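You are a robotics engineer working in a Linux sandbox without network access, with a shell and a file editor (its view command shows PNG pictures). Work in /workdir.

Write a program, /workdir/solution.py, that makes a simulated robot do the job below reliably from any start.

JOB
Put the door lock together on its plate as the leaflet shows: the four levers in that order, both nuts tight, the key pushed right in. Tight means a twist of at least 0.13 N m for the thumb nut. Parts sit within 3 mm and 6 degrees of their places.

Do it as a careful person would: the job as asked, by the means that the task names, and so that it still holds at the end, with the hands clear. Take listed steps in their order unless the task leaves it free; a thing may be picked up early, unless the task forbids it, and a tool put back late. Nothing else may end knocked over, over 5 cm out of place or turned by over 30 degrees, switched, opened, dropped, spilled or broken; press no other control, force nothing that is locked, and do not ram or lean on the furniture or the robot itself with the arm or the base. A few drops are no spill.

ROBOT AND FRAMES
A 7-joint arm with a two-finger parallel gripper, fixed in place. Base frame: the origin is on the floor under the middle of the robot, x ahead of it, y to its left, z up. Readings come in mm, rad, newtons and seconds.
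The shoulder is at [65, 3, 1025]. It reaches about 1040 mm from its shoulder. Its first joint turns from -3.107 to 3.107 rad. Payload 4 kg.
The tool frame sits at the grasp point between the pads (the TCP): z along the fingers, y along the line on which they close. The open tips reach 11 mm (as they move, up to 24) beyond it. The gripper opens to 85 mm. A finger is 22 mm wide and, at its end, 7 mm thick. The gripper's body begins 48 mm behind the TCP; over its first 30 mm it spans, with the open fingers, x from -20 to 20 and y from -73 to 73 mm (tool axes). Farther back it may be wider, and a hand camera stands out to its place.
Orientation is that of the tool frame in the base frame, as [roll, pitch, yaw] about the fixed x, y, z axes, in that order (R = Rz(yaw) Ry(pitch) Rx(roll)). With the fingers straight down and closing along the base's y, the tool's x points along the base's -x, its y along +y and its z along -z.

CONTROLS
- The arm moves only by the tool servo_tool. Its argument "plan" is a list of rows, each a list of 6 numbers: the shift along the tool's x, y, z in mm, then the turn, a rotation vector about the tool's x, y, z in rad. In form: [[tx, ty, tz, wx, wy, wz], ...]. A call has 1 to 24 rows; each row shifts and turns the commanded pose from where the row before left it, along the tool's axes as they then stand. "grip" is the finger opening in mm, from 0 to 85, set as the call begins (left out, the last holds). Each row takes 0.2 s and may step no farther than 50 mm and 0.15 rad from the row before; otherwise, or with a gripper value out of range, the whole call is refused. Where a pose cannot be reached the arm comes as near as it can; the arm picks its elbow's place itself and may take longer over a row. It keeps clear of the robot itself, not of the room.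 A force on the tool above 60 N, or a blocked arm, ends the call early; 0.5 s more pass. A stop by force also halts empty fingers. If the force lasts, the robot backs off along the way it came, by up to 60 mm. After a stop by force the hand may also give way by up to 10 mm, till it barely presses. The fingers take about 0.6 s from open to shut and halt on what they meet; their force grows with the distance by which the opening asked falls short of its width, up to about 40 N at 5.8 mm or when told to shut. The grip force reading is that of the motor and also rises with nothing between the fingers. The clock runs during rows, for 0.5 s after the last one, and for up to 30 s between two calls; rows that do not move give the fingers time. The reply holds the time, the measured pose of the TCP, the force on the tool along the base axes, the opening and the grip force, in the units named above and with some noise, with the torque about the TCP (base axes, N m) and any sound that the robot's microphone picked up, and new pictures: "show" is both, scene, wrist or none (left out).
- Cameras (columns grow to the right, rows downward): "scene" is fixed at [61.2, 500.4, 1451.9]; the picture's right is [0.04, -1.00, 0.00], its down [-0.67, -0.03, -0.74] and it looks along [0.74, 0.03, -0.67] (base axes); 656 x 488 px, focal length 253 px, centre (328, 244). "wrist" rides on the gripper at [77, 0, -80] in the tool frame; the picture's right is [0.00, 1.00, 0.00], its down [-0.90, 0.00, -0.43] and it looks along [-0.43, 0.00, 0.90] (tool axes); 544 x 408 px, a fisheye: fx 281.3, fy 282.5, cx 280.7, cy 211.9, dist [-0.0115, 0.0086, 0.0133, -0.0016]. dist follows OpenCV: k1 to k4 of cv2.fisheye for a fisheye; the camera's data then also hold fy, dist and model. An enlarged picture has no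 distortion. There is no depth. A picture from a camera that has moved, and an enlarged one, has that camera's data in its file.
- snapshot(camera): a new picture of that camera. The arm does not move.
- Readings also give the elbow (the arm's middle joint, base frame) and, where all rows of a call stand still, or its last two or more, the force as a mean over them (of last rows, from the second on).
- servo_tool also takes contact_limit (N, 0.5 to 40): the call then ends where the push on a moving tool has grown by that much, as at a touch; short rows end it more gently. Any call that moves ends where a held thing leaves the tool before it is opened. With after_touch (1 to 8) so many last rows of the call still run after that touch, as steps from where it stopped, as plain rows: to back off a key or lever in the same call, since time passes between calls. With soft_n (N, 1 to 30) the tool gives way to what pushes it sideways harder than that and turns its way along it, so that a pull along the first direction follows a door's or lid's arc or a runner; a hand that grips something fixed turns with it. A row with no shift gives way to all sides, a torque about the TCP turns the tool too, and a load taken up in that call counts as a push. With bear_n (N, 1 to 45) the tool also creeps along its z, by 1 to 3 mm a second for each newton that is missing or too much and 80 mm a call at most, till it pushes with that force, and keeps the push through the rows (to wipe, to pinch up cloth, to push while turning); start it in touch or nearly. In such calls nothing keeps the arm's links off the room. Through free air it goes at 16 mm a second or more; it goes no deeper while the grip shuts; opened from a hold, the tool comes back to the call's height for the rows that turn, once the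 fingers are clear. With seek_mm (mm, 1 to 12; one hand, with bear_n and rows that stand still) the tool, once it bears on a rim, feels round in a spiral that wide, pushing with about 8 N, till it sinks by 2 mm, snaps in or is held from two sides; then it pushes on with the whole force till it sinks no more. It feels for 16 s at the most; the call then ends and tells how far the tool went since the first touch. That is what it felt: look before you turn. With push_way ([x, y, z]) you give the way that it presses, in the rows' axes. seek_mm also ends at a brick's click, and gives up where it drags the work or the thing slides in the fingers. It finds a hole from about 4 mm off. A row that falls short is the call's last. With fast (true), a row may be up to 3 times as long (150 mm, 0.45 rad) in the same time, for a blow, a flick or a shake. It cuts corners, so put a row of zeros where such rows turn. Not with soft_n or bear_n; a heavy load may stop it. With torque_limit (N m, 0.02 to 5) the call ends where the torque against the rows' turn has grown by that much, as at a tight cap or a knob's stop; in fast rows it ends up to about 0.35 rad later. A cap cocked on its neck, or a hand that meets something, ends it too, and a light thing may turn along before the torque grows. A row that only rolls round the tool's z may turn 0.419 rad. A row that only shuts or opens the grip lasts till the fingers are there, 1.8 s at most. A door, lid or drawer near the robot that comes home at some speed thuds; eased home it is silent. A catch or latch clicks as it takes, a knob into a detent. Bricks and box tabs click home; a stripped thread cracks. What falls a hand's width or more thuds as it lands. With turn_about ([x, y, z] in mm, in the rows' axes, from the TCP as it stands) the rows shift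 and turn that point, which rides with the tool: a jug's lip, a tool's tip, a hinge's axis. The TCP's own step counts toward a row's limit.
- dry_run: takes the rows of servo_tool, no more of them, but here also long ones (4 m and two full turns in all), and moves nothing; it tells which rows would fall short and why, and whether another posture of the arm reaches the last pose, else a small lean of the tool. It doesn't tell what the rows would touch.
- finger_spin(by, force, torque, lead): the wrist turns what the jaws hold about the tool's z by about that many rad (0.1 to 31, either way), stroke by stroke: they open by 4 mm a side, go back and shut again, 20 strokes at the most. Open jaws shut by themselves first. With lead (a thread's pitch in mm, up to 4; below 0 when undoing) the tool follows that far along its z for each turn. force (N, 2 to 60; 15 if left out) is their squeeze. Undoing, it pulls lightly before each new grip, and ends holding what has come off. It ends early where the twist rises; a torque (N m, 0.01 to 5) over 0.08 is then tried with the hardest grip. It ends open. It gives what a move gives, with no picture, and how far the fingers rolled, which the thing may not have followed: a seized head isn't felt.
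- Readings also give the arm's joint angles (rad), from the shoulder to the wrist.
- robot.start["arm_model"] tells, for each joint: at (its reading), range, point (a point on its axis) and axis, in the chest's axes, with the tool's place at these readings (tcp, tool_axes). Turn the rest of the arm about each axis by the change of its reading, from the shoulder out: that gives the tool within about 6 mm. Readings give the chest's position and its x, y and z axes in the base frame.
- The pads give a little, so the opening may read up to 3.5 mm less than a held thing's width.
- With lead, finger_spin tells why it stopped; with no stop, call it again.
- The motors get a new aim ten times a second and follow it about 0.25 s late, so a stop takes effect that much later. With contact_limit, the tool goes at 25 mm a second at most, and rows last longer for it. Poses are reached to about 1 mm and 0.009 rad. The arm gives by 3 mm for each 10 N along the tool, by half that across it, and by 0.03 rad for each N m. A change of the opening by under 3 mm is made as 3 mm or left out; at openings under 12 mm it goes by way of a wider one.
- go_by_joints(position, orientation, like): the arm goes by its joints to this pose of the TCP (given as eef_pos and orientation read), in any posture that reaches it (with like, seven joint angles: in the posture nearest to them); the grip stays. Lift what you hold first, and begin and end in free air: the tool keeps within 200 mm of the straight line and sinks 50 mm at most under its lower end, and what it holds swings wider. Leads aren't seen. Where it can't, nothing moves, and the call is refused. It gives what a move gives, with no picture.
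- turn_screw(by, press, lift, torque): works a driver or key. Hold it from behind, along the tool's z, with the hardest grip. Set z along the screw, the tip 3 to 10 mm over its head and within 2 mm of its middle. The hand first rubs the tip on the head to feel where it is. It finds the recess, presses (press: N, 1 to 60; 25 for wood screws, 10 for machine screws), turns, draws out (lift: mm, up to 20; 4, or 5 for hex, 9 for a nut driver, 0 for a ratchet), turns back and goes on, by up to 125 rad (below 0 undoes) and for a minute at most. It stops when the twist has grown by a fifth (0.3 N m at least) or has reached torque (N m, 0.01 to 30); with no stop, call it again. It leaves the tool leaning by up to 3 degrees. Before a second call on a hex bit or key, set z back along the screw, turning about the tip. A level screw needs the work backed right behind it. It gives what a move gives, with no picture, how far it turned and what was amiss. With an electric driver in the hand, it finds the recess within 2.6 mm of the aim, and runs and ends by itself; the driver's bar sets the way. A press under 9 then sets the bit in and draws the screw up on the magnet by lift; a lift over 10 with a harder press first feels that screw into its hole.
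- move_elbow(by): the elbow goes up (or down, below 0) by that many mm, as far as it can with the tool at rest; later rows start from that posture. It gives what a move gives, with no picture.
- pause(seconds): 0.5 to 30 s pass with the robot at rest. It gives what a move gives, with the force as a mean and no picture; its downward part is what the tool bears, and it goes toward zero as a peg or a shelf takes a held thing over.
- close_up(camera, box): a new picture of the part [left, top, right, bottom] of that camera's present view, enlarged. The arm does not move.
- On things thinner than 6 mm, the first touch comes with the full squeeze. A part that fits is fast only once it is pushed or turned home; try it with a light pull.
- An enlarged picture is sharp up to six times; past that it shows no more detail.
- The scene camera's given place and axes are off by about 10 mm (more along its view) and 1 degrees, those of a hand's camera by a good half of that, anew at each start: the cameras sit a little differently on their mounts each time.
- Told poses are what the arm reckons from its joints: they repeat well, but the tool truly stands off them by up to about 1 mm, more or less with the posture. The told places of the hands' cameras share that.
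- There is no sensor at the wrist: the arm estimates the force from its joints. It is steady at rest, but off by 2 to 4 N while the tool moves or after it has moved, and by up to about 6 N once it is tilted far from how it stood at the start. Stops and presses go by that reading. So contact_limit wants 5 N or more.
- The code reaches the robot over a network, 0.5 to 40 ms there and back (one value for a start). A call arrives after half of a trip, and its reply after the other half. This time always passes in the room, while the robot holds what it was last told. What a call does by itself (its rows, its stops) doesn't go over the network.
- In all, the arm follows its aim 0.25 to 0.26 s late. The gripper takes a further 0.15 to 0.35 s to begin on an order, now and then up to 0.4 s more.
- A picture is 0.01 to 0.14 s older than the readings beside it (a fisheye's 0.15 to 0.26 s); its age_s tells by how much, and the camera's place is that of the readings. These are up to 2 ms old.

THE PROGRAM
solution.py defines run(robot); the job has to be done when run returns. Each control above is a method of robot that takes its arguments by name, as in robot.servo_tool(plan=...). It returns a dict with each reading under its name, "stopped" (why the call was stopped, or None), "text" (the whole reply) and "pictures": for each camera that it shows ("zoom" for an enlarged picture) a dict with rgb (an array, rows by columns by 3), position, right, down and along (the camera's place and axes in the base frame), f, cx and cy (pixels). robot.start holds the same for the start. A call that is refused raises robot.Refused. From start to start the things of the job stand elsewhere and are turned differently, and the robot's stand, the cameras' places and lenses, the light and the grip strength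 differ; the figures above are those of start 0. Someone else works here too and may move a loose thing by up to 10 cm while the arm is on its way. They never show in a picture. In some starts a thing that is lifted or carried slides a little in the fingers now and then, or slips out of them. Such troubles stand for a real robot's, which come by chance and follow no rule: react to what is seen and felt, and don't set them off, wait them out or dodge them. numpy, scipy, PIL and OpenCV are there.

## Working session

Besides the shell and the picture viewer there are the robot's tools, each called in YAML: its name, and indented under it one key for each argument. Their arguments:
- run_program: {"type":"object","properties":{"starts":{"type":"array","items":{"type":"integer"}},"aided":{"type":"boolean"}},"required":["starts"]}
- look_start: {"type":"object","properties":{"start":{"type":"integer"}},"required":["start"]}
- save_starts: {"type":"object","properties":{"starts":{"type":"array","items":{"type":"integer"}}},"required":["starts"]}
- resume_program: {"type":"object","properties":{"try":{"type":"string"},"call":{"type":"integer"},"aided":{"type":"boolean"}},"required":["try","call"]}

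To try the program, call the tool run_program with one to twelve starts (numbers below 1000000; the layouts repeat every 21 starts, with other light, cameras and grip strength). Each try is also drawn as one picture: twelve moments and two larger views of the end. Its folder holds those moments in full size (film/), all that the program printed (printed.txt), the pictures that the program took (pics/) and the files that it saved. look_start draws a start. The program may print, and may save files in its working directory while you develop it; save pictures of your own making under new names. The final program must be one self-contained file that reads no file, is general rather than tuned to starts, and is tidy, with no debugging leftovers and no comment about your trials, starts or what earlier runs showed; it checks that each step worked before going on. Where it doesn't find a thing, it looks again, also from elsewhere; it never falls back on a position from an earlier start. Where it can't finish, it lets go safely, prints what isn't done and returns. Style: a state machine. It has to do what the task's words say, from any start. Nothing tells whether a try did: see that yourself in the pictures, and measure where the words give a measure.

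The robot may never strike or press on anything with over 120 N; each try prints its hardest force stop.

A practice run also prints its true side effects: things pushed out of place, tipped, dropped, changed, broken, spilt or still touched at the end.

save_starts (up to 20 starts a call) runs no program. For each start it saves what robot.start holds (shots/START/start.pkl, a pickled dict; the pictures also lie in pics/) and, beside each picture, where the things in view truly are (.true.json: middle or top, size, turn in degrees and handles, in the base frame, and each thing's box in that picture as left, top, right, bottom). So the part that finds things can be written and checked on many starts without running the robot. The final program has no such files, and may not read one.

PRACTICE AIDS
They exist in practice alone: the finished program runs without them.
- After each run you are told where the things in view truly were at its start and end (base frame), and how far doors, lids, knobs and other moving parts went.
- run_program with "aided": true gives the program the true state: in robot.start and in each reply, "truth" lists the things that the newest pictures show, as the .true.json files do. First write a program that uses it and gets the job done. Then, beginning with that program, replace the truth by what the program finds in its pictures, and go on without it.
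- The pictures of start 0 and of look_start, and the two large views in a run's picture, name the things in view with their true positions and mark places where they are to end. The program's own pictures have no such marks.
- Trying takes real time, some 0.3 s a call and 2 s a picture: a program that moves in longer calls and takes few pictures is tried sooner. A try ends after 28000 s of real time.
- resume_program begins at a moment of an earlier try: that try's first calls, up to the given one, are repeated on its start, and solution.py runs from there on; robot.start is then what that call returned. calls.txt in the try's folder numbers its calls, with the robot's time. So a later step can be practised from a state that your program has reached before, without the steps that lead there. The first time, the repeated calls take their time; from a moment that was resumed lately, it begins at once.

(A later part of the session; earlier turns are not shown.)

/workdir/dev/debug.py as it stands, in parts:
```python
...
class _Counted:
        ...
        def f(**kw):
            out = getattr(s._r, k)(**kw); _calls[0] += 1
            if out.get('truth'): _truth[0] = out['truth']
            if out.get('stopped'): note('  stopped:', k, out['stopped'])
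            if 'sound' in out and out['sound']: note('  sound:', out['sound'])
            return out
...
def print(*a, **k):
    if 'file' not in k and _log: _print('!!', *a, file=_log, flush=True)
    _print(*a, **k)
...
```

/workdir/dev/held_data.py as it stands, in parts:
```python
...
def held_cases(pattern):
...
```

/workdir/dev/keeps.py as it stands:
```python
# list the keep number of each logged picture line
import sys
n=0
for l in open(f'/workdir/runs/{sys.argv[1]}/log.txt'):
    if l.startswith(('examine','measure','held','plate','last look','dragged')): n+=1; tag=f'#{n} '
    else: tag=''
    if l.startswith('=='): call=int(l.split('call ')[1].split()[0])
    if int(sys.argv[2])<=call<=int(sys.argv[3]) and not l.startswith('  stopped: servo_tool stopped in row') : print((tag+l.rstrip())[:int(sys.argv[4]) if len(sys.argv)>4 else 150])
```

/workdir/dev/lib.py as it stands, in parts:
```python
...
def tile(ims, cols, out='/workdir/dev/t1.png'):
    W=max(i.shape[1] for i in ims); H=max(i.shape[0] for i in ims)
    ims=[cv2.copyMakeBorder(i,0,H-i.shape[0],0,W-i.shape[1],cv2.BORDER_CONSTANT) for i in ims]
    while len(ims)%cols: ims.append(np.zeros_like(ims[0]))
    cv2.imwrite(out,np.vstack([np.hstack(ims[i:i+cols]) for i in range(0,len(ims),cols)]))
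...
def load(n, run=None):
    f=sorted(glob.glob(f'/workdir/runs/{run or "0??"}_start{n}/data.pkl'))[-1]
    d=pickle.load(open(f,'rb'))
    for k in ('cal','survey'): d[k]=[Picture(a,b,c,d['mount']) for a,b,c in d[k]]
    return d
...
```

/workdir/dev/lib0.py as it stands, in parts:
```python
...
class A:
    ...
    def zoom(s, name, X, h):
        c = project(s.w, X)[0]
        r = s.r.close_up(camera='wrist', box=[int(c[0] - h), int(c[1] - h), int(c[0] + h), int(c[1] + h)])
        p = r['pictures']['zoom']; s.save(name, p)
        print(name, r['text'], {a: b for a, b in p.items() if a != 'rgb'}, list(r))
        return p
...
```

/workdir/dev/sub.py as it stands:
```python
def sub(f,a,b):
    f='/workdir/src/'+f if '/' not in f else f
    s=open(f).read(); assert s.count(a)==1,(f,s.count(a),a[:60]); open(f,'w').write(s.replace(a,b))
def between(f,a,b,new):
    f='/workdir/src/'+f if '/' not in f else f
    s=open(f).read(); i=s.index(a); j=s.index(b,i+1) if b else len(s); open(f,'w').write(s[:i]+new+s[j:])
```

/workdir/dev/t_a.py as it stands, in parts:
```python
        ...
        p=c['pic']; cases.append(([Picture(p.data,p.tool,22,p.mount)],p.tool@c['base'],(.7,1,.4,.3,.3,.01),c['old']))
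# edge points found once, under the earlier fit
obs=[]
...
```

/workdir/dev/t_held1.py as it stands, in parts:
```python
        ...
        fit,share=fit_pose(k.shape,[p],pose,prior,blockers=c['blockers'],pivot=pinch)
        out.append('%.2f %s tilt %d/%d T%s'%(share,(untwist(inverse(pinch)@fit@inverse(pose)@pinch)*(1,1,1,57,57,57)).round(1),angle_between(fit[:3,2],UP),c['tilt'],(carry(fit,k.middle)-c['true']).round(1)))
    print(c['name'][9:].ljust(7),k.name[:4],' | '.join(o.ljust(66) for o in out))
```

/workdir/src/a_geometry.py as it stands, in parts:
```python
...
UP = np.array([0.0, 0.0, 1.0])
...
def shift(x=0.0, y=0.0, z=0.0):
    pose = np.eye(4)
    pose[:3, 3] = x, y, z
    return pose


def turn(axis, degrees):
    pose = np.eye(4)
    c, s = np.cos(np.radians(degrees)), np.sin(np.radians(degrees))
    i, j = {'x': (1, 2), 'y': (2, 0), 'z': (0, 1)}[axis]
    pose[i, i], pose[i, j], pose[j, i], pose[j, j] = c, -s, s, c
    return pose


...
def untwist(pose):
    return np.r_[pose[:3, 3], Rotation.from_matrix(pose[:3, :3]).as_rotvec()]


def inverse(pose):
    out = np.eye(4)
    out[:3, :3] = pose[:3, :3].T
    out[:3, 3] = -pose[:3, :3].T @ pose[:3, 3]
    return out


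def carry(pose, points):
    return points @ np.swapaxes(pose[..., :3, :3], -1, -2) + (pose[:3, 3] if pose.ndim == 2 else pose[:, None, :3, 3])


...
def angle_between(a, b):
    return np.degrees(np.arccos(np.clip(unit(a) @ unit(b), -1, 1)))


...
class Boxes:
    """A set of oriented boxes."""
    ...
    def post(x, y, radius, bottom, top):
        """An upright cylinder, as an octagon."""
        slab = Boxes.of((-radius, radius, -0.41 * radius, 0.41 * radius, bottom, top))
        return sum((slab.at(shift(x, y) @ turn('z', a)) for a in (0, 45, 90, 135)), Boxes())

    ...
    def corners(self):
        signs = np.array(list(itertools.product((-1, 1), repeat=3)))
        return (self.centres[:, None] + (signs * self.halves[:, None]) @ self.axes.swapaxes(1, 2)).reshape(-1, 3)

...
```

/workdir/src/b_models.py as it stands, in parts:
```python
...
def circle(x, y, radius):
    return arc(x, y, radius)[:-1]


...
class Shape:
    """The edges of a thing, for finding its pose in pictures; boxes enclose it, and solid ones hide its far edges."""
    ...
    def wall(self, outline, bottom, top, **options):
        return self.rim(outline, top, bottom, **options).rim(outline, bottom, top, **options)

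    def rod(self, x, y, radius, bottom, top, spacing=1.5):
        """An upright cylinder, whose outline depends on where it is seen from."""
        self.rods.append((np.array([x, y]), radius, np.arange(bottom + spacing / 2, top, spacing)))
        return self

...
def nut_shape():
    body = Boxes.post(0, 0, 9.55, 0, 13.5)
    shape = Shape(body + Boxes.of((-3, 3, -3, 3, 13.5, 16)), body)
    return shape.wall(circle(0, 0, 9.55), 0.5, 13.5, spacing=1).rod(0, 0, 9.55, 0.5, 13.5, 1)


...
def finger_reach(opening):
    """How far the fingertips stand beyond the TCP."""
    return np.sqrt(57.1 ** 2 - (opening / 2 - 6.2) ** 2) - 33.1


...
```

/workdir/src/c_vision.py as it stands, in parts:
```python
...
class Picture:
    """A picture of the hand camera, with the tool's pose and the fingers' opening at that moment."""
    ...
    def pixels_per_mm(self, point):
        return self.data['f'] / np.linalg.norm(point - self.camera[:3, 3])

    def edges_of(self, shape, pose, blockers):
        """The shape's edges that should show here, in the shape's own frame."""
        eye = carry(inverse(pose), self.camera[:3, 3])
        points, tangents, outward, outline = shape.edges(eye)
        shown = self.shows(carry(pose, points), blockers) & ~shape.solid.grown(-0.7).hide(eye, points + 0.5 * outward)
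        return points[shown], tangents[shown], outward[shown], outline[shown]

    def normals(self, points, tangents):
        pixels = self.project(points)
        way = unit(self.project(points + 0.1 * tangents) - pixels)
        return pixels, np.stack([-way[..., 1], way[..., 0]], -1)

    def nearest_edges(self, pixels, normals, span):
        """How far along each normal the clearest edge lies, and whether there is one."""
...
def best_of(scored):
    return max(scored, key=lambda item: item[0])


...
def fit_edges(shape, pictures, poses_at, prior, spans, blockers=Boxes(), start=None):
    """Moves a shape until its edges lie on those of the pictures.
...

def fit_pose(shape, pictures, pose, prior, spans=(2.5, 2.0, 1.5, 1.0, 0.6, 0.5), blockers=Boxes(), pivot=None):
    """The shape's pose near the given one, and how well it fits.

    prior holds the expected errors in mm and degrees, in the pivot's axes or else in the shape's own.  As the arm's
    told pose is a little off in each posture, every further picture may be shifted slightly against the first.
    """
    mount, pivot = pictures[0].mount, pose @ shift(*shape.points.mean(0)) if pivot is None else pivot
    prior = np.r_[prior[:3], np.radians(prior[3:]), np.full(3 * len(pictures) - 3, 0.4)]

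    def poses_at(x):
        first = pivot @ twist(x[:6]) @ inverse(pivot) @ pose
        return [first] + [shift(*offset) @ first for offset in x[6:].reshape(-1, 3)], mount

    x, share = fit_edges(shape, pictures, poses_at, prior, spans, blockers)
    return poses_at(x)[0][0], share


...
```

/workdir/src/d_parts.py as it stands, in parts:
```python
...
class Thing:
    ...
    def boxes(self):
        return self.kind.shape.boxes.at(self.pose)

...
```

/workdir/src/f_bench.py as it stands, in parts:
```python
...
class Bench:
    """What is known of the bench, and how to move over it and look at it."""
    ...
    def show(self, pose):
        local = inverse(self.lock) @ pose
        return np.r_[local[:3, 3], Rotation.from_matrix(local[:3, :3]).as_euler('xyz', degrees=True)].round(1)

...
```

```bash
cd /workdir && cat > dev/t_b.py <<'EOF'
src=open('/workdir/dev/t_a.py').read(); exec(src[:src.index('# edge points')])
for r,z0,z1 in ((9.55,.5,13.5),(9.55,1,13.1),(9.55,.4,12.5),(9.5,.5,13),(9.5,0.3,12.5),(9.5,.8,13)):
    body=Boxes.post(0,0,9.4,0,13); sh=Shape(body,body).wall(circle(0,0,r),z0,z1,spacing=1).rod(0,0,r-.1,z0,z1,1)
    A,B=[],[]
    for ps,pose,prior,old in cases:
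        if len(ps)==2: f,s=fit_pose(sh,ps,pose,(3,3,3,12,8,4)); A.append([s,(f-pose)[2,3],angle_between(f[:3,2],UP)])
        else:
            pin=ps[0].tool@shift(z=finger_reach(19)-4); f,s=fit_pose(sh,ps,pose,(1.5,1.5,1.5,2,3,2),pivot=pin); B.append([s,*(untwist(inverse(pin)@f@inverse(pose)@pin)*(1,1,1,57,57,57))[[0,2,4]]])
    print(r,z0,z1,'two views',np.mean(A,0),'held',np.mean(B,0),np.std(B,0))
EOF
python3 dev/t_b.py
```

```text
9.55 0.5 13.5 two views [ 1.04 -0.02  0.76] held [ 0.92 -1.21  1.05 -1.23] [0.06 0.1  0.09 0.13]
9.55 1 13.1 two views [1.09 0.45 0.31] held [ 0.85 -0.46 -0.04 -0.25] [0.08 0.09 0.11 0.1 ]
9.55 0.4 12.5 two views [1.09 1.03 0.3 ] held [ 0.86 -0.6  -0.45 -0.31] [0.08 0.07 0.14 0.08]
9.5 0.5 13 two views [1.05 0.66 0.74] held [ 0.94 -0.75  0.11 -0.9 ] [0.04 0.09 0.1  0.1 ]
9.5 0.3 12.5 two views [1.05 1.18 0.67] held [ 0.91 -0.56 -0.51 -0.55] [0.05 0.07 0.15 0.09]
9.5 0.8 13 two views [1.06 0.7  0.64] held [ 0.9  -0.43 -0.2  -0.52] [0.05 0.07 0.14 0.1 ]
```

```bash
cd /workdir && python3 - <<'EOF'
exec(open('dev/sub.py').read())
sub('src/b_models.py',"return shape.wall(circle(0, 0, 9.55), 0.5, 13.5, spacing=1).rod(0, 0, 9.55, 0.5, 13.5, 1)","return shape.wall(circle(0, 0, 9.55), 1, 13.1, spacing=1).rod(0, 0, 9.45, 1, 13.1, 1)")
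sub('src/c_vision.py',"blockers=Boxes(), pivot=None):","blockers=Boxes(), pivot=None, start=None):")
sub('src/c_vision.py',"    x, share = fit_edges(shape, pictures, poses_at, prior, spans, blockers)\n    return poses_at(x)[0][0], share\n",'''    x, share = fit_edges(shape, pictures, poses_at, prior, spans, blockers, start)
    return poses_at(x)[0][0], share


def fit_held(shape, picture, pose, pinch, blockers):
    """The pose of a part that may have sunk in the fingers or swung about the pinch, as (share, pose)."""
    def doubt(slide):
        return np.abs(slide) @ (0.03, 0.02, 0.01, 0, 0.2, 0)

    slides = [np.r_[0, aside, sink, 0, np.radians(angle), 0] for aside, sink, angle in
              itertools.product((0, 1.5, -1.5), (0, 3, -3, 6, 9, 12), (0, 6, -6, 12, -12, 20, -20, 30, -30, 42, -42))]
    best = 0.0, pose
    for slide in sorted(slides, key=doubt):
        if best[0] > 0.95 - 1.5 * doubt(slide):
            break
        fit, share = fit_pose(shape, [picture], pose, (1, 1, 4, 1, 10, 1), blockers=blockers, pivot=pinch, start=slide)
        best = best_of([best, (share - doubt(untwist(inverse(pinch) @ fit @ inverse(pose) @ pinch)), fit)])
    return best
''')
EOF
cat > dev/t_held2.py <<'EOF'
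exec(open('/workdir/dev/lib.py').read()); exec(open('/workdir/dev/held_data.py').read()); import time
rng=np.random.default_rng(0)
for c in held_cases(sys.argv[1]):
    if not c['first'] and not (c['state']=='INSERT' and len(sys.argv)>2): continue
    p=c['pic']; k=c['kind']; w=c['width']
    p=Picture(p.data,p.tool,w+2.6,p.mount)
    pose=p.tool@c['base']; pinch=p.tool@shift(z=finger_reach(w)-4); t=time.time()
    s,ref=fit_held(k.shape,p,pose,pinch,c['blockers']); t=time.time()-t
    pts=np.array([[0,0,0],2*k.middle]) if k.is_round else k.shape.boxes.corners(); out=[]
    for x,z,a in ((1,0,0),(0,4,0),(0,2,9),(-1,6,-15),(0,8,25),(3,0,0)):
        e=pinch@inverse(shift(x,rng.normal()*.6,z)@turn('y',a))@inverse(pinch)@ref
        s2,f=fit_held(k.shape,p,e,pinch,c['blockers']); out.append(np.linalg.norm((carry(f,pts)-carry(ref,pts))[:,:2],axis=1).max())
    print(c['name'][9:].ljust(7),k.name[:4].ljust(4),c['state'][:3],'%.2f %.1fs'%(s,t),(untwist(inverse(pinch)@ref@inverse(pose)@pinch)*(1,1,1,57,57,57)).round(1)[[0,1,2,4]],'T',(carry(ref,k.middle)-c['true']).round(1),'errors',np.round(out,1),flush=True)
EOF
python3 dev/t_held2.py '032_*'
```

```text
0:16    bolt ALI 0.83 0.9s [-0.  -0.2 -0.4  0.2] T [2.2 0.8 0.7] errors [0.2 0.3 0.4 0.4 0.6 1.3]
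0:22    bras ALI 0.97 0.0s [-0.4 -0.3 -1.   0.2] T [0.8 0.6 0.3] errors [0.2 0.  0.1 0.6 0.  1.4]
0:28    blue ALI 0.97 0.0s [-0.5 -0.9  0.1  3.1] T [ 1.1  1.7 -0.4] errors [0.3 0.  0.1 0.2 0.  1.2]
0:42    copp ALI 0.99 0.0s [ 0.1 -0.9 -0.4  0. ] T [ 0.9  1.3 -0.1] errors [0.3 0.1 0.  0.5 0.2 1.9]
0:48    blac ALI 0.93 0.0s [-0.6 -0.7 -0.3 -0.4] T [0.9 1.  0.6] errors [0.3 0.  0.1 0.2 0.  0.8]
0:54    slee ALI 1.03 0.0s [-0.2 -1.7 -0.1  0.2] T [0.6 0.8 0.3] errors [0.5 0.1 0.1 0.5 0.3 2. ]
0:61    slee ALI 0.88 0.1s [-0.5 -0.2 -0.2 -0.3] T [1.1 0.8 0.8] errors [0.8 0.1 0.2 1.2 0.4 3.6]
0:67    cove ALI 1.01 0.0s [-0.3 -1.3  0.1 -0.2] T [ 0.9  0.4 -0.2] errors [0.  0.  0.  0.  3.  0.1]
0:78    cove ALI 1.02 0.0s [-0.6  0.7  0.2 -0.2] T [0.9 0.7 0.3] errors [0.1 0.  0.  0.  3.2 0.1]
0:84    nut  ALI 0.85 0.3s [-0.4 -0.7 -0.3 -0.3] T [1.5 0.7 0.2] errors [0.6 0.  0.1 1.1 7.6 2.7]
0:90    nut  ALI 0.92 0.0s [-0.5 -1.2 -0.1 -0.4] T [1.  0.5 0.2] errors [0.8 0.  0.2 1.9 6.2 3. ]
0:101   nut  ALI 0.81 0.5s [-0.5  1.  -0.1  0.1] T [ 0.6 -0.2  0.4] errors [0.9 0.1 0.3 1.8 8.  2.7]
0:107   key  ALI 0.85 0.8s [-0.  -0.2  0.5  0.1] T [-0.  -0.3  0.8] errors [ 0.9  0.4  0.3  1.2 18.8  2.9]
1:22    bolt ALI 0.82 1.1s [-0.1 -1.1  0.2 -0.8] T [ 2.6 -2.1 -0.2] errors [0.9 0.7 0.6 0.6 0.6 1.5]
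1:28    bras ALI 0.93 0.0s [ 0.6  1.3  0.4 -0. ] T [ 0.5 -1.8 -1. ] errors [0.1 0.2 0.2 0.5 0.2 2.2]
1:34    blue ALI 0.97 0.0s [-0.4  0.6  0.2 -0.1] T [ 0.9 -1.9 -1.4] errors [0.3 0.  0.1 0.3 0.  1.2]
1:43    copp ALI 0.97 0.0s [-0.1 -0.5  0.8  2.9] T [ 1.6 -1.7 -0.5] errors [0.3 0.1 0.  0.5 0.1 1.3]
1:51    blac ALI 0.97 0.0s [ 0.2  0.6  0.5 -0.1] T [ 1.4 -1.3 -0.8] errors [0.1 0.1 0.  0.3 0.1 0.7]
1:57    slee ALI 0.78 1.0s [0.2 0.4 0.5 0.3] T [ 0.9 -1.9 -0.5] errors [0.6 2.6 2.4 2.3 7.6 5.6]
1:63    slee ALI 0.85 0.4s [-0.1  0.6  0.3  0.2] T [ 1.6 -2.5 -0.5] errors [0.6 0.2 0.2 1.  0.5 3.8]
1:74    slee ALI 0.76 1.0s [ 0.2 -0.2 -2.   8.2] T [ 1.6 -1.4  1.9] errors [0.6 2.4 2.1 3.3 3.7 4.7]
1:80    cove ALI 0.92 0.1s [ 0.1  1.1  0.4 -0.2] T [ 0.9 -1.8 -1. ] errors [0.1 0.  0.1 0.  3.3 0.2]
1:86    nut  ALI 0.76 0.9s [-0.3  0.2 -0.1 -0.4] T [ 1.5 -1.6 -0.7] errors [3.  0.2 1.7 1.2 8.3 2.9]
1:92    nut  ALI 0.94 0.0s [-0.3  0.7  0.1 -0.2] T [ 1.1 -2.8 -0.4] errors [0.8 0.  0.1 0.5 0.2 2.8]
13:23   bolt ALI 0.81 1.0s [ 0.  -0.4 -0.3 -0.9] T [1.6 1.4 0.1] errors [0.2 0.5 0.1 0.4 0.1 0.5]
13:36   bolt ALI 0.80 0.9s [-0.3 -0.1 -0.6  2.3] T [1.7 0.3 1.9] errors [0.7 0.8 1.2 1.1 1.1 0.9]
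13:42   bras ALI 1.02 0.0s [-0.6 -0.5 -0.2 -0.2] T [ 0.9  0.7 -0.4] errors [0.3 0.1 0.1 0.3 0.  1.5]
13:48   blue ALI 0.95 0.0s [-0.8  0.2  0.3 -0.5] T [-0.1  0.5 -0.6] errors [0.4 0.1 0.1 0.2 0.1 1.2]
13:57   copp ALI 1.05 0.0s [ 0.2  1.6  0.6 -0.3] T [ 2.1  0.8 -0.9] errors [0.3 0.2 0.1 0.6 0.2 2.5]
```

```bash
cd /workdir && cat > dev/t_held3.py <<'EOF'
exec(open('/workdir/dev/lib.py').read()); exec(open('/workdir/dev/held_data.py').read())
ims=[]
for c in held_cases(sys.argv[1]):
    if c['name'].split('start')[1] not in sys.argv[2:]: continue
    p=c['pic']; k=c['kind']; w=c['width']; p=Picture(p.data,p.tool,w+2.6,p.mount)
    pose=p.tool@c['base']; pinch=p.tool@shift(z=finger_reach(w)-4)
    f,s=fit_pose(k.shape,[p],pose,(1,1,4,1,10,1),blockers=c['blockers'],pivot=pinch)
    im=(255*(p.rgb[:,:,::-1]/255.)**.55).astype(np.uint8).copy()
    pts,t,_,o=p.edges_of(k.shape,f,c['blockers']); px,nr=p.normals(carry(f,pts),t@f[:3,:3].T); sc=p.pixels_per_mm(f[:3,3]); off,ok=p.nearest_edges(px,nr,.5*sc)
    Z=1.0 if len(sys.argv)>6 else 1.6; lo=np.maximum(px.min(0)-25,0).astype(int); hi=(px.max(0)+25).astype(int); im=cv2.resize(im[lo[1]:hi[1],lo[0]:hi[0]],None,fx=Z,fy=Z,interpolation=cv2.INTER_CUBIC)
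    for q,a,b in zip((px-lo+.5)*Z,off,ok): cv2.circle(im,(int(q[0]*16),int(q[1]*16)),22,(0,255,0) if b and abs(a)<.3*sc else (0,0,255),-1,cv2.LINE_AA,4)
    cv2.putText(im,c['name'][9:]+' %.2f'%s,(4,16),0,.5,(255,255,255),1); ims.append(im)
tile(ims,len(ims))
EOF
python3 dev/t_held3.py '032_*' 1:57 1:74 1:86 0:54
```

```text
(no output)
```

View /workdir/dev/t1.png

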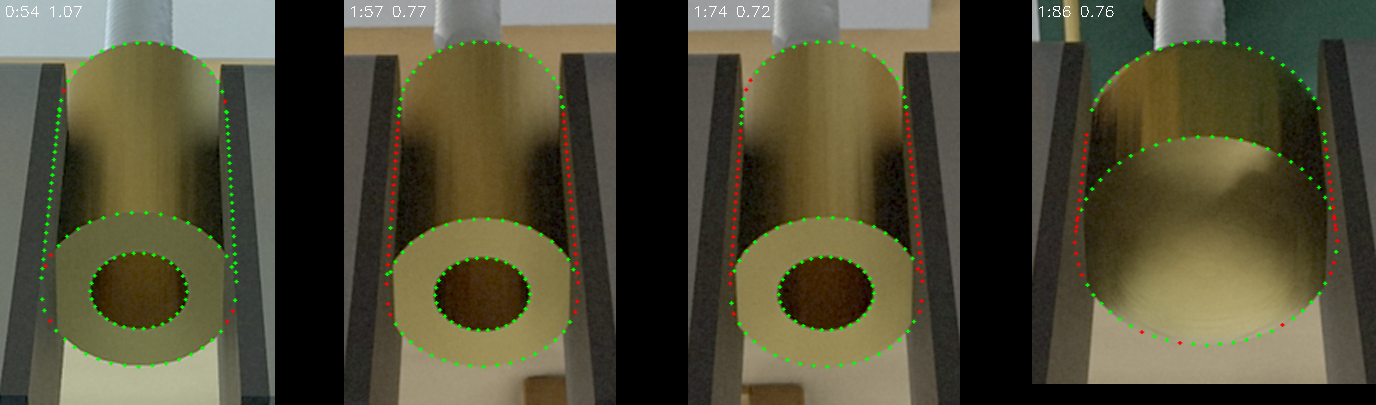

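```bash
cd /workdir && cat > dev/t_held2.py <<'EOF'
exec(open('/workdir/dev/lib.py').read()); exec(open('/workdir/dev/held_data.py').read()); import time
rng=np.random.default_rng(0)
src=open('/workdir/src/c_vision.py').read()
cases=[c for c in held_cases(sys.argv[1]) if c['first'] or c['state']=='INSERT']
for px in sys.argv[2:]:
  exec(src.replace('(1, 1, 4, 1, 10, 1)',px)); R=collections.defaultdict(list)
  for c in cases:
    p=c['pic']; k=c['kind']; w=c['width']
    pose=p.tool@c['base']; pinch=p.tool@shift(z=finger_reach(w)-4)
    s,ref=fit_held(k.shape,p,pose,pinch,c['blockers']); d=(untwist(inverse(pinch)@ref@inverse(pose)@pinch)*(1,1,1,57,57,57))[[0,2,4]]
    if abs(d[0])>1.2 or abs(d[1])>1.5 or abs(d[2])>2.5 or s<.7: print('   ',c['name'][9:],k.name,c['state'],round(s,2),d.round(1),'tilt %d/%d'%(angle_between(ref[:3,2],UP),c['tilt']))
    if not c['first']: continue
    pts=np.array([[0,0,0],2*k.middle]) if k.is_round else k.shape.boxes.corners(); out=[]
    for x,z,a in ((1,0,0),(0,4,0),(0,2,9),(-1,6,-15),(0,4,25),(3,0,0)):
        e=pinch@inverse(shift(x,rng.normal()*.6,z)@turn('y',a))@inverse(pinch)@ref
        s2,f=fit_held(k.shape,p,e,pinch,c['blockers']); out.append(np.linalg.norm((carry(f,pts)-carry(ref,pts))[:,:2],axis=1).max())
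    R[k.name.split()[-1]].append([s]+out)
  print(px)
  for k,v in R.items(): v=np.array(v); print('  ',k.ljust(7),'share %.2f-%.2f'%(v[:,0].min(),v[:,0].max()),'median',np.median(v[:,1:],0).round(1),'max',v[:,1:].max(0).round(1),flush=True)
EOF
python3 dev/t_held2.py '032_*' '(1.5,1,4,1,10,1)' '(3,1,5,1,15,1)'
```

```text
    0:28 blued lever ALIGN 1.09 [-0.5  0.1  3.1] tilt 3/3
    0:34 blued lever INSERT 1.0 [-0.6  0.6  6.9] tilt 0/0
    0:74 cover INSERT 1.05 [-0.4 -0.4 -6.1] tilt 5/5
    1:24 bolt INSERT 0.51 [ 0.4 -0.6  1. ] tilt 2/2
    1:43 copper lever ALIGN 1.08 [0.1 0.5 3.1] tilt 3/3
    1:47 copper lever INSERT 1.07 [0.  0.6 2.9] tilt 0/0
(1.5,1,4,1,10,1)
   bolt    share 0.80-0.90 median [0.1 0.5 0.4 0.4 0.4 0.2] max [0.5 0.7 0.6 0.5 0.5 0.9]
   lever   share 1.03-1.12 median [0.1 0.1 0.  0.3 0.  0.4] max [0.2 0.2 0.1 0.6 0.1 2.2]
   sleeve  share 1.09-1.14 median [0.3 0.2 0.1 0.5 0.3 1. ] max [0.4 0.2 0.2 0.6 0.4 1.1]
   cover   share 0.93-1.04 median [0.  0.  0.  0.  2.1 0. ] max [0.1 0.1 0.1 0.1 2.9 0. ]
   nut     share 1.04-1.12 median [0.2 0.5 0.  1.7 5.  1.2] max [0.3 0.9 0.1 2.1 5.2 1.3]
   key     share 0.92-0.92 median [0.6 0.3 0.3 1.  0.6 2.2] max [0.6 0.3 0.3 1.  0.6 2.2]
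    0:28 blued lever ALIGN 1.09 [-0.5  0.1  3.1] tilt 3/3
    0:34 blued lever INSERT 0.99 [-0.6  0.7  6.9] tilt 0/0
    0:74 cover INSERT 1.04 [-0.4 -0.4 -6.1] tilt 5/5
    1:24 bolt INSERT 0.54 [ 0.1 -0.1 -0.5] tilt 1/2
    1:43 copper lever ALIGN 1.08 [0.1 0.5 3.1] tilt 3/3
    1:47 copper lever INSERT 1.06 [0.  0.6 2.9] tilt 0/0
(3,1,5,1,15,1)
   bolt    share 0.80-0.90 median [0.1 0.4 0.4 0.4 0.3 0.2] max [0.6 0.6 0.5 0.6 0.5 0.7]
   lever   share 1.03-1.11 median [0.  0.  0.  0.1 0.  0.1] max [1.2 0.1 0.1 0.2 0.2 1.3]
   sleeve  share 1.09-1.14 median [0.1 0.1 0.1 0.2 0.2 0.2] max [0.2 0.2 0.1 0.3 0.2 0.3]
   cover   share 0.93-1.03 median [0.  0.  0.  0.1 2.5 0. ] max [0.1 0.1 0.1 0.2 2.6 0. ]
   nut     share 1.06-1.12 median [0.1 0.1 0.  2.  3.8 0.3] max [0.1 1.2 0.  2.7 6.8 1.3]
   key     share 0.92-0.92 median [0.3 0.3 0.3 0.8 0.6 1. ] max [0.3 0.3 0.3 0.8 0.6 1. ]
```

```bash
cd /workdir && python3 - <<'EOF'
exec(open('dev/sub.py').read())
sub('src/c_vision.py',"if best[0] > 0.95 - 1.5 * doubt(slide):","if best[0] > 1.08 - doubt(slide):")
sub('src/c_vision.py',"itertools.product((0, 1.5, -1.5), (0, 3, -3, 6, 9, 12), (0, 6, -6, 12, -12, 20, -20, 30, -30, 42, -42))]","itertools.product((0, 3, -3), (0, 3, -3, 6, 9, 12), (0, 5, -5, 10, -10, 16, -16, 23, -23, 31, -31, 40, -40))]")
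EOF
time python3 dev/t_held2.py '032_*' '(2.5,1,5,1,15,1)'
```

```text
    0:28 blued lever ALIGN 1.08 [-0.5  0.1  3.1] tilt 3/3
    0:34 blued lever INSERT 0.99 [-0.6  0.6  6.9] tilt 0/0
    0:74 cover INSERT 1.04 [-0.4 -0.4 -6.1] tilt 5/5
    1:24 bolt INSERT 0.53 [ 0.2 -0.3  0.4] tilt 2/2
    1:43 copper lever ALIGN 1.08 [0.  0.6 3.1] tilt 3/3
    1:47 copper lever INSERT 1.06 [0.  0.6 2.9] tilt 0/0
(2.5,1,5,1,15,1)
   bolt    share 0.81-0.93 median [0.3 0.5 0.3 0.5 0.5 0.4] max [1.  0.7 0.5 0.6 0.6 1. ]
   lever   share 1.03-1.11 median [0.  0.  0.  0.1 0.  0.1] max [0.1 0.1 0.1 0.3 0.1 0.2]
   sleeve  share 1.09-1.14 median [0.1 0.1 0.1 0.3 0.2 0.3] max [0.2 0.1 0.1 0.3 0.2 0.4]
   cover   share 0.95-1.03 median [0.  0.  0.  0.  0.  0.2] max [0.  0.  0.  0.  0.  2.1]
   nut     share 1.06-1.12 median [0.1 0.1 0.  0.3 3.5 0.3] max [0.1 0.1 0.1 1.7 5.2 0.3]
   key     share 0.91-0.91 median [0.5 0.3 0.2 0.7 0.5 1.4] max [0.5 0.3 0.2 0.7 0.5 1.4]
real	4m14.407s
user	4m14.313s
sys	0m0.149s
```

```bash
cd /workdir && python3 dev/keeps.py 032_start0 716 900 130 | grep -v "^==" | head -30; ls runs/032_start0/film; tail -3 runs/032_start0/calls.txt; python3 - <<'EOF'
import cv2,glob
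fs=sorted(glob.glob('/workdir/runs/032_start0/pics/7[12]*_wrist.png'))+sorted(glob.glob('/workdir/runs/032_start0/pics/7[12]*zoom.png')); print(fs)
import numpy as np
ims=[cv2.resize(cv2.imread(f),(544,408)) for f in fs[:3]]
cv2.imwrite('/workdir/dev/t1.png',np.hstack(ims))
EOF
```

```text
!! align: the arm was stopped on its way
#114 examine key 0.37 [-58.9 -30.6 -22.4  -2.6   1.7 176.9] T:none
!! locate: the key is not to be seen
#115 examine key 0.06 [272.8 -78.3 -20.1  -0.9  -0.    0. ] T:none
#116 examine key 0.4 [-52.6 -28.5 -21.7  -6.2   3.1 170.5] T:none
#117 examine key 0.56 [-55.8 -29.7 -22.   -6.1   0.8 179.9] T:none
#118 examine key 0.34 [-74.3  27.2 -21.7   2.5  -1.9 170.9] T:none
#119 examine key 0.31 [-54.3 -21.5 -21.9   1.7   1.4 169.9] T:none
#120 examine key 0.44 [-79.3 -47.7 -21.8  -2.2  -1.9 169.7] T:none
#121 measure key 0.3 [-51.4 -29.9  -8.5  -3.1   2.9 178.9] [(0.3, 0.05), (-0.3, 0.5)] T:none
!! locate: the key is no longer in its place
#122 examine key 0.39 [-55.6 -24.4 -21.5  -0.2  -2.9  -4.5] T:none
!! locate: the key is not to be seen
#123 examine key 0.05 [272.6 -77.9 -20.1  -0.3   0.    0.1] T:none
#124 examine key 0.43 [-52.8 -28.2 -21.9  -6.3   3.8 170.7] T:none
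#125 examine key 0.68 [ -56.1  -29.5  -21.9   -6.5   -1.7 -179.8] T:none
#126 examine key 0.31 [-74.   27.3 -21.7   2.4  -1.6 171. ] T:none
#127 examine key 0.32 [-54.8 -12.7 -22.2  -2.4  -0.9  -4.7] T:none
#128 examine key 0.38 [ -82.4  -48.7  -21.9   -0.7   -2.  -167.7] T:none
#129 measure key 0.34 [-52.5 -30.2  -6.9  -2.9  -0.4 179. ] [(0.3, 0.05), (-0.3, 0.5)] T:none
!! locate: the key is no longer in its place
#130 examine key 0.34 [-57.  -23.3 -21.5   0.4   1.4 170.9] T:none
!! locate: the key is not to be seen
#131 examine key 0.05 [276.3 -73.6 -20.   -0.9  -0.2   0. ] T:none
#132 examine key 0.39 [ -56.1  -31.9  -22.8   -1.2   -7.2 -170.9] T:OFF d=[ 858.2 -241.3   26.5] tilt=7/87 yaw+13
#133 examine key 0.33 [-73.8  29.  -22.   -0.8   1.7 -11.8] T:none
#134 examine key 0.52 [ -56.7  -29.8  -22.    -6.1    0.2 -180. ] T:none
#135 examine key 0.4 [ -51.5    0.5  -20.8   -7.4    4.9 -174. ] T:none
#136 examine key 0.53 [ -83.   -48.   -21.9   -2.4   -2.  -171.5] T:none
!! locate: the key is not to be seen
00_0s.png
01_56s.png
02_99s.png
03_164s.png
04_258s.png
05_409s.png
06_568s.png
07_782s.png
08_968s.png
09_1282s.png
10_1582s.png
11_1873s.png
791 1867.6 s snapshot
792 1867.7 s close_up
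793 1873.3 s servo_tool
['/workdir/runs/032_start0/pics/712_wrist.png', '/workdir/runs/032_start0/pics/711_zoom.png', '/workdir/runs/032_start0/pics/716_zoom.png', '/workdir/runs/032_start0/pics/727_zoom.png', '/workdir/runs/032_start0/pics/728_zoom.png']
```

View /workdir/dev/t1.png

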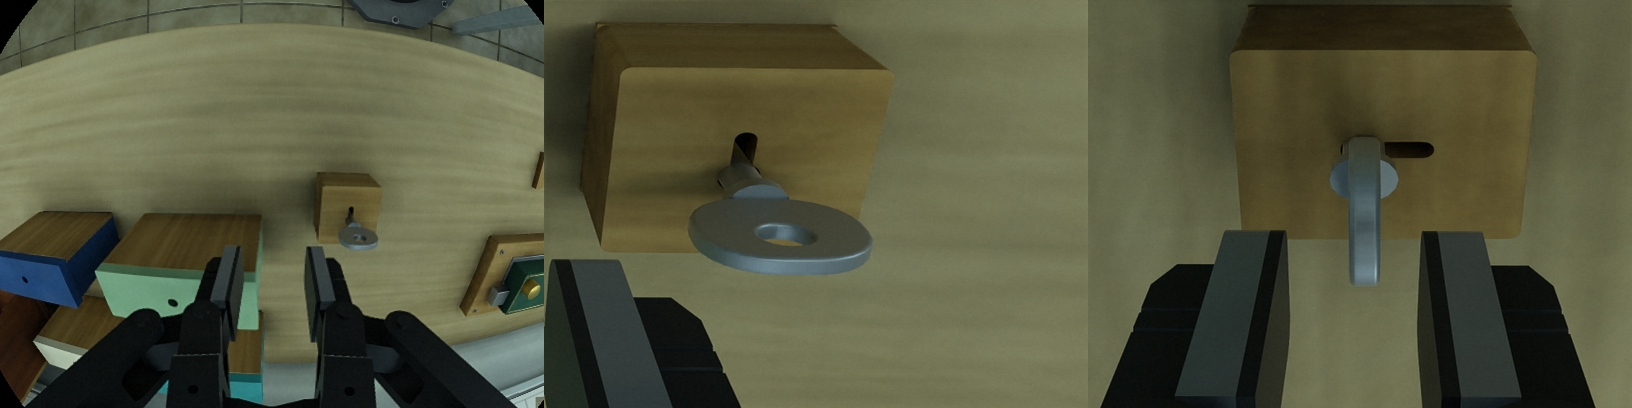

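```bash
cd /workdir && ls runs/032_start0/pics | grep png | tail -42 | head -14 | tr '\n' ' '; sed -n '712,724p' runs/032_start0/calls.txt; python3 - <<'EOF'
import cv2,glob
import numpy as np
fs=sorted(glob.glob('/workdir/runs/032_start0/pics/*_wrist.png')); print(fs[-20:])
EOF
grep -n "" runs/032_start0/printed.txt | tail -5; grep -n "sound" runs/032_start0/log.txt
```

```text
785_zoom.png 787_zoom.png 788_wrist.png 790_wrist.png 792_wrist.png 793_zoom.png 795_wrist.png 796_zoom.png 797_zoom.png 798_zoom.png 800_wrist.png 801_zoom.png 803_zoom.png 808_zoom.png 712 1763.4 s servo_tool
713 1765.3 s servo_tool
714 1767.2 s servo_tool
715 1769.4 s servo_tool
716 1772.9 s servo_tool
717 1774.2 s servo_tool
718 1775.7 s pause
719 1779.0 s servo_tool
720 1781.4 s servo_tool
721 1781.4 s snapshot
722 1781.5 s close_up
723 1785.7 s servo_tool
724 1785.7 s close_up
['/workdir/runs/032_start0/pics/712_wrist.png', '/workdir/runs/032_start0/pics/764_wrist.png', '/workdir/runs/032_start0/pics/784_wrist.png', '/workdir/runs/032_start0/pics/788_wrist.png', '/workdir/runs/032_start0/pics/790_wrist.png', '/workdir/runs/032_start0/pics/792_wrist.png', '/workdir/runs/032_start0/pics/795_wrist.png', '/workdir/runs/032_start0/pics/800_wrist.png', '/workdir/runs/032_start0/pics/809_wrist.png', '/workdir/runs/032_start0/pics/815_wrist.png', '/workdir/runs/032_start0/pics/817_wrist.png', '/workdir/runs/032_start0/pics/819_wrist.png', '/workdir/runs/032_start0/pics/822_wrist.png', '/workdir/runs/032_start0/pics/827_wrist.png', '/workdir/runs/032_start0/pics/836_wrist.png', '/workdir/runs/032_start0/pics/843_wrist.png', '/workdir/runs/032_start0/pics/845_wrist.png', '/workdir/runs/032_start0/pics/847_wrist.png', '/workdir/runs/032_start0/pics/850_wrist.png', '/workdir/runs/032_start0/pics/855_wrist.png']
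11:locate: the key is not to be seen
12:locate: the key is no longer in its place
13:locate: the key is not to be seen
14:locate: the key is not to be seen
15:Not done: key
```

View /workdir/runs/032_start0/film/11_1873s.png

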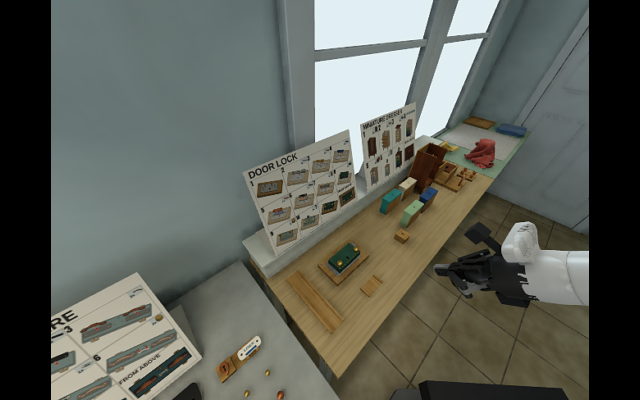

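```bash
cd /workdir && ls runs/032_start0/pics | grep png | tail -50 | head -9 | tr '\n' ' '; python3 - <<'EOF'
import cv2,glob
import numpy as np
fs=sorted(glob.glob('/workdir/runs/032_start0/pics/7[6-8]*.png')); fs=[f for f in fs if f.split('/')[-1][:3] in ('764','784')]+[f for f in fs if 770<int(f.split('/')[-1][:3])<784]; print(fs)
ims=[cv2.resize(cv2.imread(f),(544,408)) for f in fs[:3]]
cv2.imwrite('/workdir/dev/t1.png',np.hstack(ims))
EOF
python3 - <<'EOF'
exec(open('/workdir/dev/lib.py').read())
for n in ('716_ALIGN','717_RECOVER'):
    s=pickle.load(open(f'/workdir/runs/032_start0/state_{n}.pkl','rb')); b=Bench(None); b.lock=s['lock']; print(b.show(s['pose']),s['opening'],b.show(s['pose']@s['carried'][1]))
EOF
```

```text
740_zoom.png 741_zoom.png 752_zoom.png 758_zoom.png 763_zoom.png 764_wrist.png 770_zoom.png 784_wrist.png 785_zoom.png ['/workdir/runs/032_start0/pics/764_wrist.png', '/workdir/runs/032_start0/pics/784_wrist.png']
[   0.8  -76.5   83.1 -179.1    0.5    0.7] 4.1 [  0.4 -75.7  13.1   0.6   0.3   0.9]
[   0.3  -30.6  110.  -179.5    0.1    0.2] 0.0 [  0.4 -30.3  40.    0.2  -0.1   0.3]
```

View /workdir/dev/t1.png

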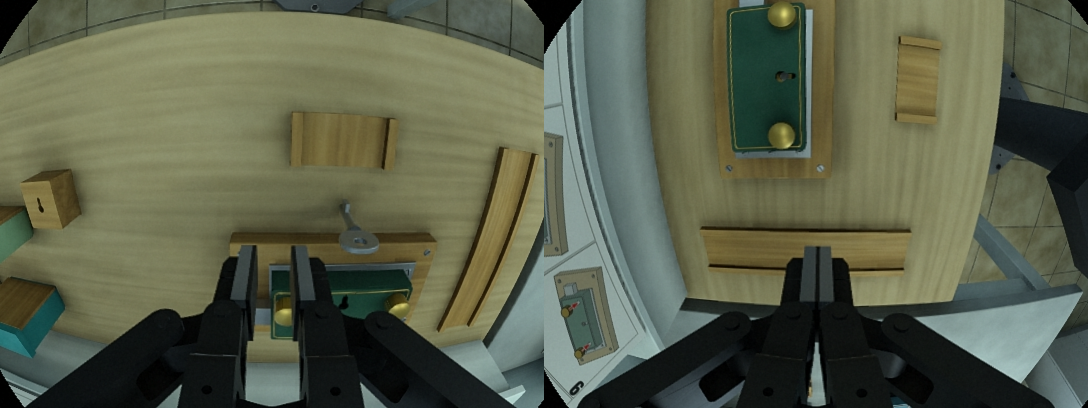

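```bash
cd /workdir && cat > solution.py <<'EOF'
def run(robot):
    print(robot.start['text'][:700]); print(list(robot.start))
    r = robot.pause(seconds=1.5); print(r['text'][:600]); print(list(r))
EOF
```

```text
(no output)
```

resume_program:
  try: "032_start0"
  call: 717
  aided: true

```text
start 0: the program ran to its end; ended at 1776 s after 1 calls; force stops 0; side effects: lock key on the floor; picture: runs/033_start0/film.png
truly, at the start (base frame, mm): lock bolt middle [299.0, 403.0, 746.0], turned 16.0 degrees; brass lever middle [377.0, 548.0, 749.0], turned -45.0 degrees; blued lever middle [276.0, 453.0, 749.0], turned -50.0 degrees; copper lever middle [448.0, 591.0, 749.0], turned -49.0 degrees; black lever middle [343.0, 510.0, 749.0], turned -41.0 degrees; spacer sleeve middle [338.0, 341.0, 751.0], turned 68.0 degrees; spacer sleeve middle [434.0, 316.0, 753.0], turned -1.0 degrees; lock cover middle [678.0, 290.0, 752.0], turned -131.0 degrees; door key middle [628.0, 168.0, 775.0], turned -45.0 degrees; thumb nut middle [431.0, 243.0, 748.0], turned 147.0 degrees; thumb nut middle [544.0, 201.0, 748.0], turned 33.0 degrees; green drawer middle [733.0, 108.0, 784.0], turned -45.0 degrees
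truly, at the end (base frame, mm): lock bolt middle [520.0, 417.0, 769.0], turned -45.0 degrees; lock cover middle [502.0, 418.0, 776.0], turned -46.0 degrees; door key middle [457.0, 373.0, 767.0], turned -44.0 degrees; thumb nut middle [461.0, 438.0, 796.0], turned -105.0 degrees; thumb nut middle [523.0, 376.0, 796.0], turned 139.0 degrees; leaflet middle [638.0, 553.0, 995.0], turned -45.0 degrees; green drawer middle [733.0, 108.0, 784.0], turned -45.0 degrees; teal drawer middle [811.0, 186.0, 784.0], turned -45.0 degrees; brass cap middle [159.0, 633.0, 746.0], turned 135.0 degrees; name plate middle [210.0, 695.0, 750.0], turned -45.0 degrees; knurled nut middle [117.0, 590.0, 749.0], turned 135.0 degrees
time: 1774.2
eef_pos: [482.2, 395.7, 873.1]
orientation: [-3.133, 0.002, -0.782]
contact_force: [-0.1, 0.5, -0.3]
torque: [-0.08, -0.12, -0.15]
grip_width: 0.0
grip_force: 31.6
joint angles: [0.747, 0.778, -0.007, 1.258, 0.003, 1.096, -1.536]
elbow: [281.1, 197.0, 1324.0]
joints allow a turn about the tool's z of: [2.094, -5.236]
chest position: [0.1, 0.0, 1024.6]
chest axes: [[1.0, 0.0, 0.0], [0.0, 1.0, 0.0], [0.0, 0.0, 1.0]]
stopped in row 4: the held thing left the tool; the commanded pose is now the measured one
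['stopped', 'text', 'time', 'eef_pos', 'orientation', 'contact_force', 'torque', 'grip_width', 'grip_force', 'joint angles', 'elbow', "joints allow a turn about the tool's z of", 'chest position', 'chest axes', 'stopped in row 4', 'truth', 'pictures', 'arm_model']
time: 1776.2
eef_pos: [482.2, 395.7, 873.0]
orientation: [-3.131, 0.002, -0.782]
contact_force: [0.2, 0.4, -0.3]
mean force: [0.15, 0.47, -0.37]
torque: [-0.07, -0.1, -0.16]
grip_width: 0.0
grip_force: 32.1
joint angles: [0.747, 0.778, -0.007, 1.262, 0.003, 1.093, -1.536]
elbow: [280.0, 196.1, 1325.1]
chest position: [0.1, 0.0, 1024.6]
chest axes: [[1.0, 0.0, 0.0], [0.0, 1.0, 0.0], [0.0, 0.0, 1.0]]
['stopped', 'text', 'time', 'eef_pos', 'orientation', 'contact_force', 'mean force', 'torque', 'grip_width', 'grip_force', 'joint angles', 'elbow', 'chest position', 'chest axes', 'truth', 'pictures']
```

```bash
cd /workdir && python3 dev/keeps.py 032_start13 0 400 120 | grep -n "black\|SURVEY\|!!" | head -40; ls runs/032_start13/pics | grep wrist.png | tail -22 | tr '\n' ' '
```

```text
5:== SURVEY bolt t=52 call 25 cpu 5
19:#14 examine black lever 1.06 [-210.6  -59.4  -16.1    0.5   -0.1    0. ] T:ok d=[ 0.6  1.7 -0.7] tilt=0/0 yaw+0
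131:== LOCATE black lever t=577 call 309 cpu 27
132:#61 measure black lever 0.97 [-209.6  -58.7  -14.4   -1.2    0.2    0. ] [(0.3, 0.05), (-0.3, 0.5)] T:ok d=[1.8 1.6 0.8]
133:== LOCATE black lever t=600 call 320 cpu 28
134:!! locate: the black lever is not to be seen
135:== SURVEY black lever t=600 call 320 cpu 28
137:#63 examine black lever 1.09 [-210.5  -59.4  -15.9    0.2   -0.1   -0. ] T:ok d=[ 0.7  1.6 -0.5] tilt=0/0 yaw+0
138:== LOCATE black lever t=633 call 341 cpu 29
139:#64 measure black lever 1.07 [-210.1  -58.2  -15.6   -0.4    0.    -0. ] [(0.3, 0.05), (-0.3, 0.5)] T:ok d=[ 1.7  2.3 -0
140:== LOCATE black lever t=645 call 347 cpu 30
141:!! locate: the black lever is not to be seen
142:== SURVEY black lever t=645 call 347 cpu 30
143:#65 examine black lever 1.07 [-209.8  -59.5  -14.4   -1.8   -0.9   -0. ] T:ok d=[1.1 1.2 1.4] tilt=2/0 yaw+0
144:== LOCATE black lever t=675 call 363 cpu 32
145:#66 measure black lever 1.07 [-210.2  -58.2  -16.1    0.1   -0.    -0. ] [(0.3, 0.05), (-0.3, 0.5)] T:OFF d=[ 1.7  2.3 -
146:== LOCATE black lever t=687 call 369 cpu 33
147:!! locate: the black lever is not to be seen
148:== SURVEY black lever t=687 call 369 cpu 33
149:#67 examine black lever 1.08 [-209.6  -59.5  -14.7   -1.7   -0.9   -0. ] T:ok d=[1.2 1.1 1.1] tilt=1/0 yaw+0
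150:== LOCATE black lever t=716 call 385 cpu 34
151:#68 measure black lever 1.05 [-210.1  -58.4  -15.4   -0.4   -0.1   -0.1] [(0.3, 0.05), (-0.3, 0.5)] T:ok d=[ 1.6  2.1 -0
152:== LOCATE black lever t=728 call 391 cpu 35
153:!! locate: the black lever is not to be seen
154:== FINISH black lever t=728 call 391 cpu 35
155:!! Not done: black lever, left sleeve, right sleeve, cover, left nut, right nut, key
250_wrist.png 297_wrist.png 318_wrist.png 365_wrist.png 370_wrist.png 375_wrist.png 380_wrist.png 384_wrist.png 387_wrist.png 393_wrist.png 399_wrist.png 403_wrist.png 405_wrist.png 407_wrist.png 410_wrist.png 416_wrist.png 422_wrist.png 426_wrist.png 428_wrist.png 430_wrist.png 433_wrist.png 439_wrist.png 
```

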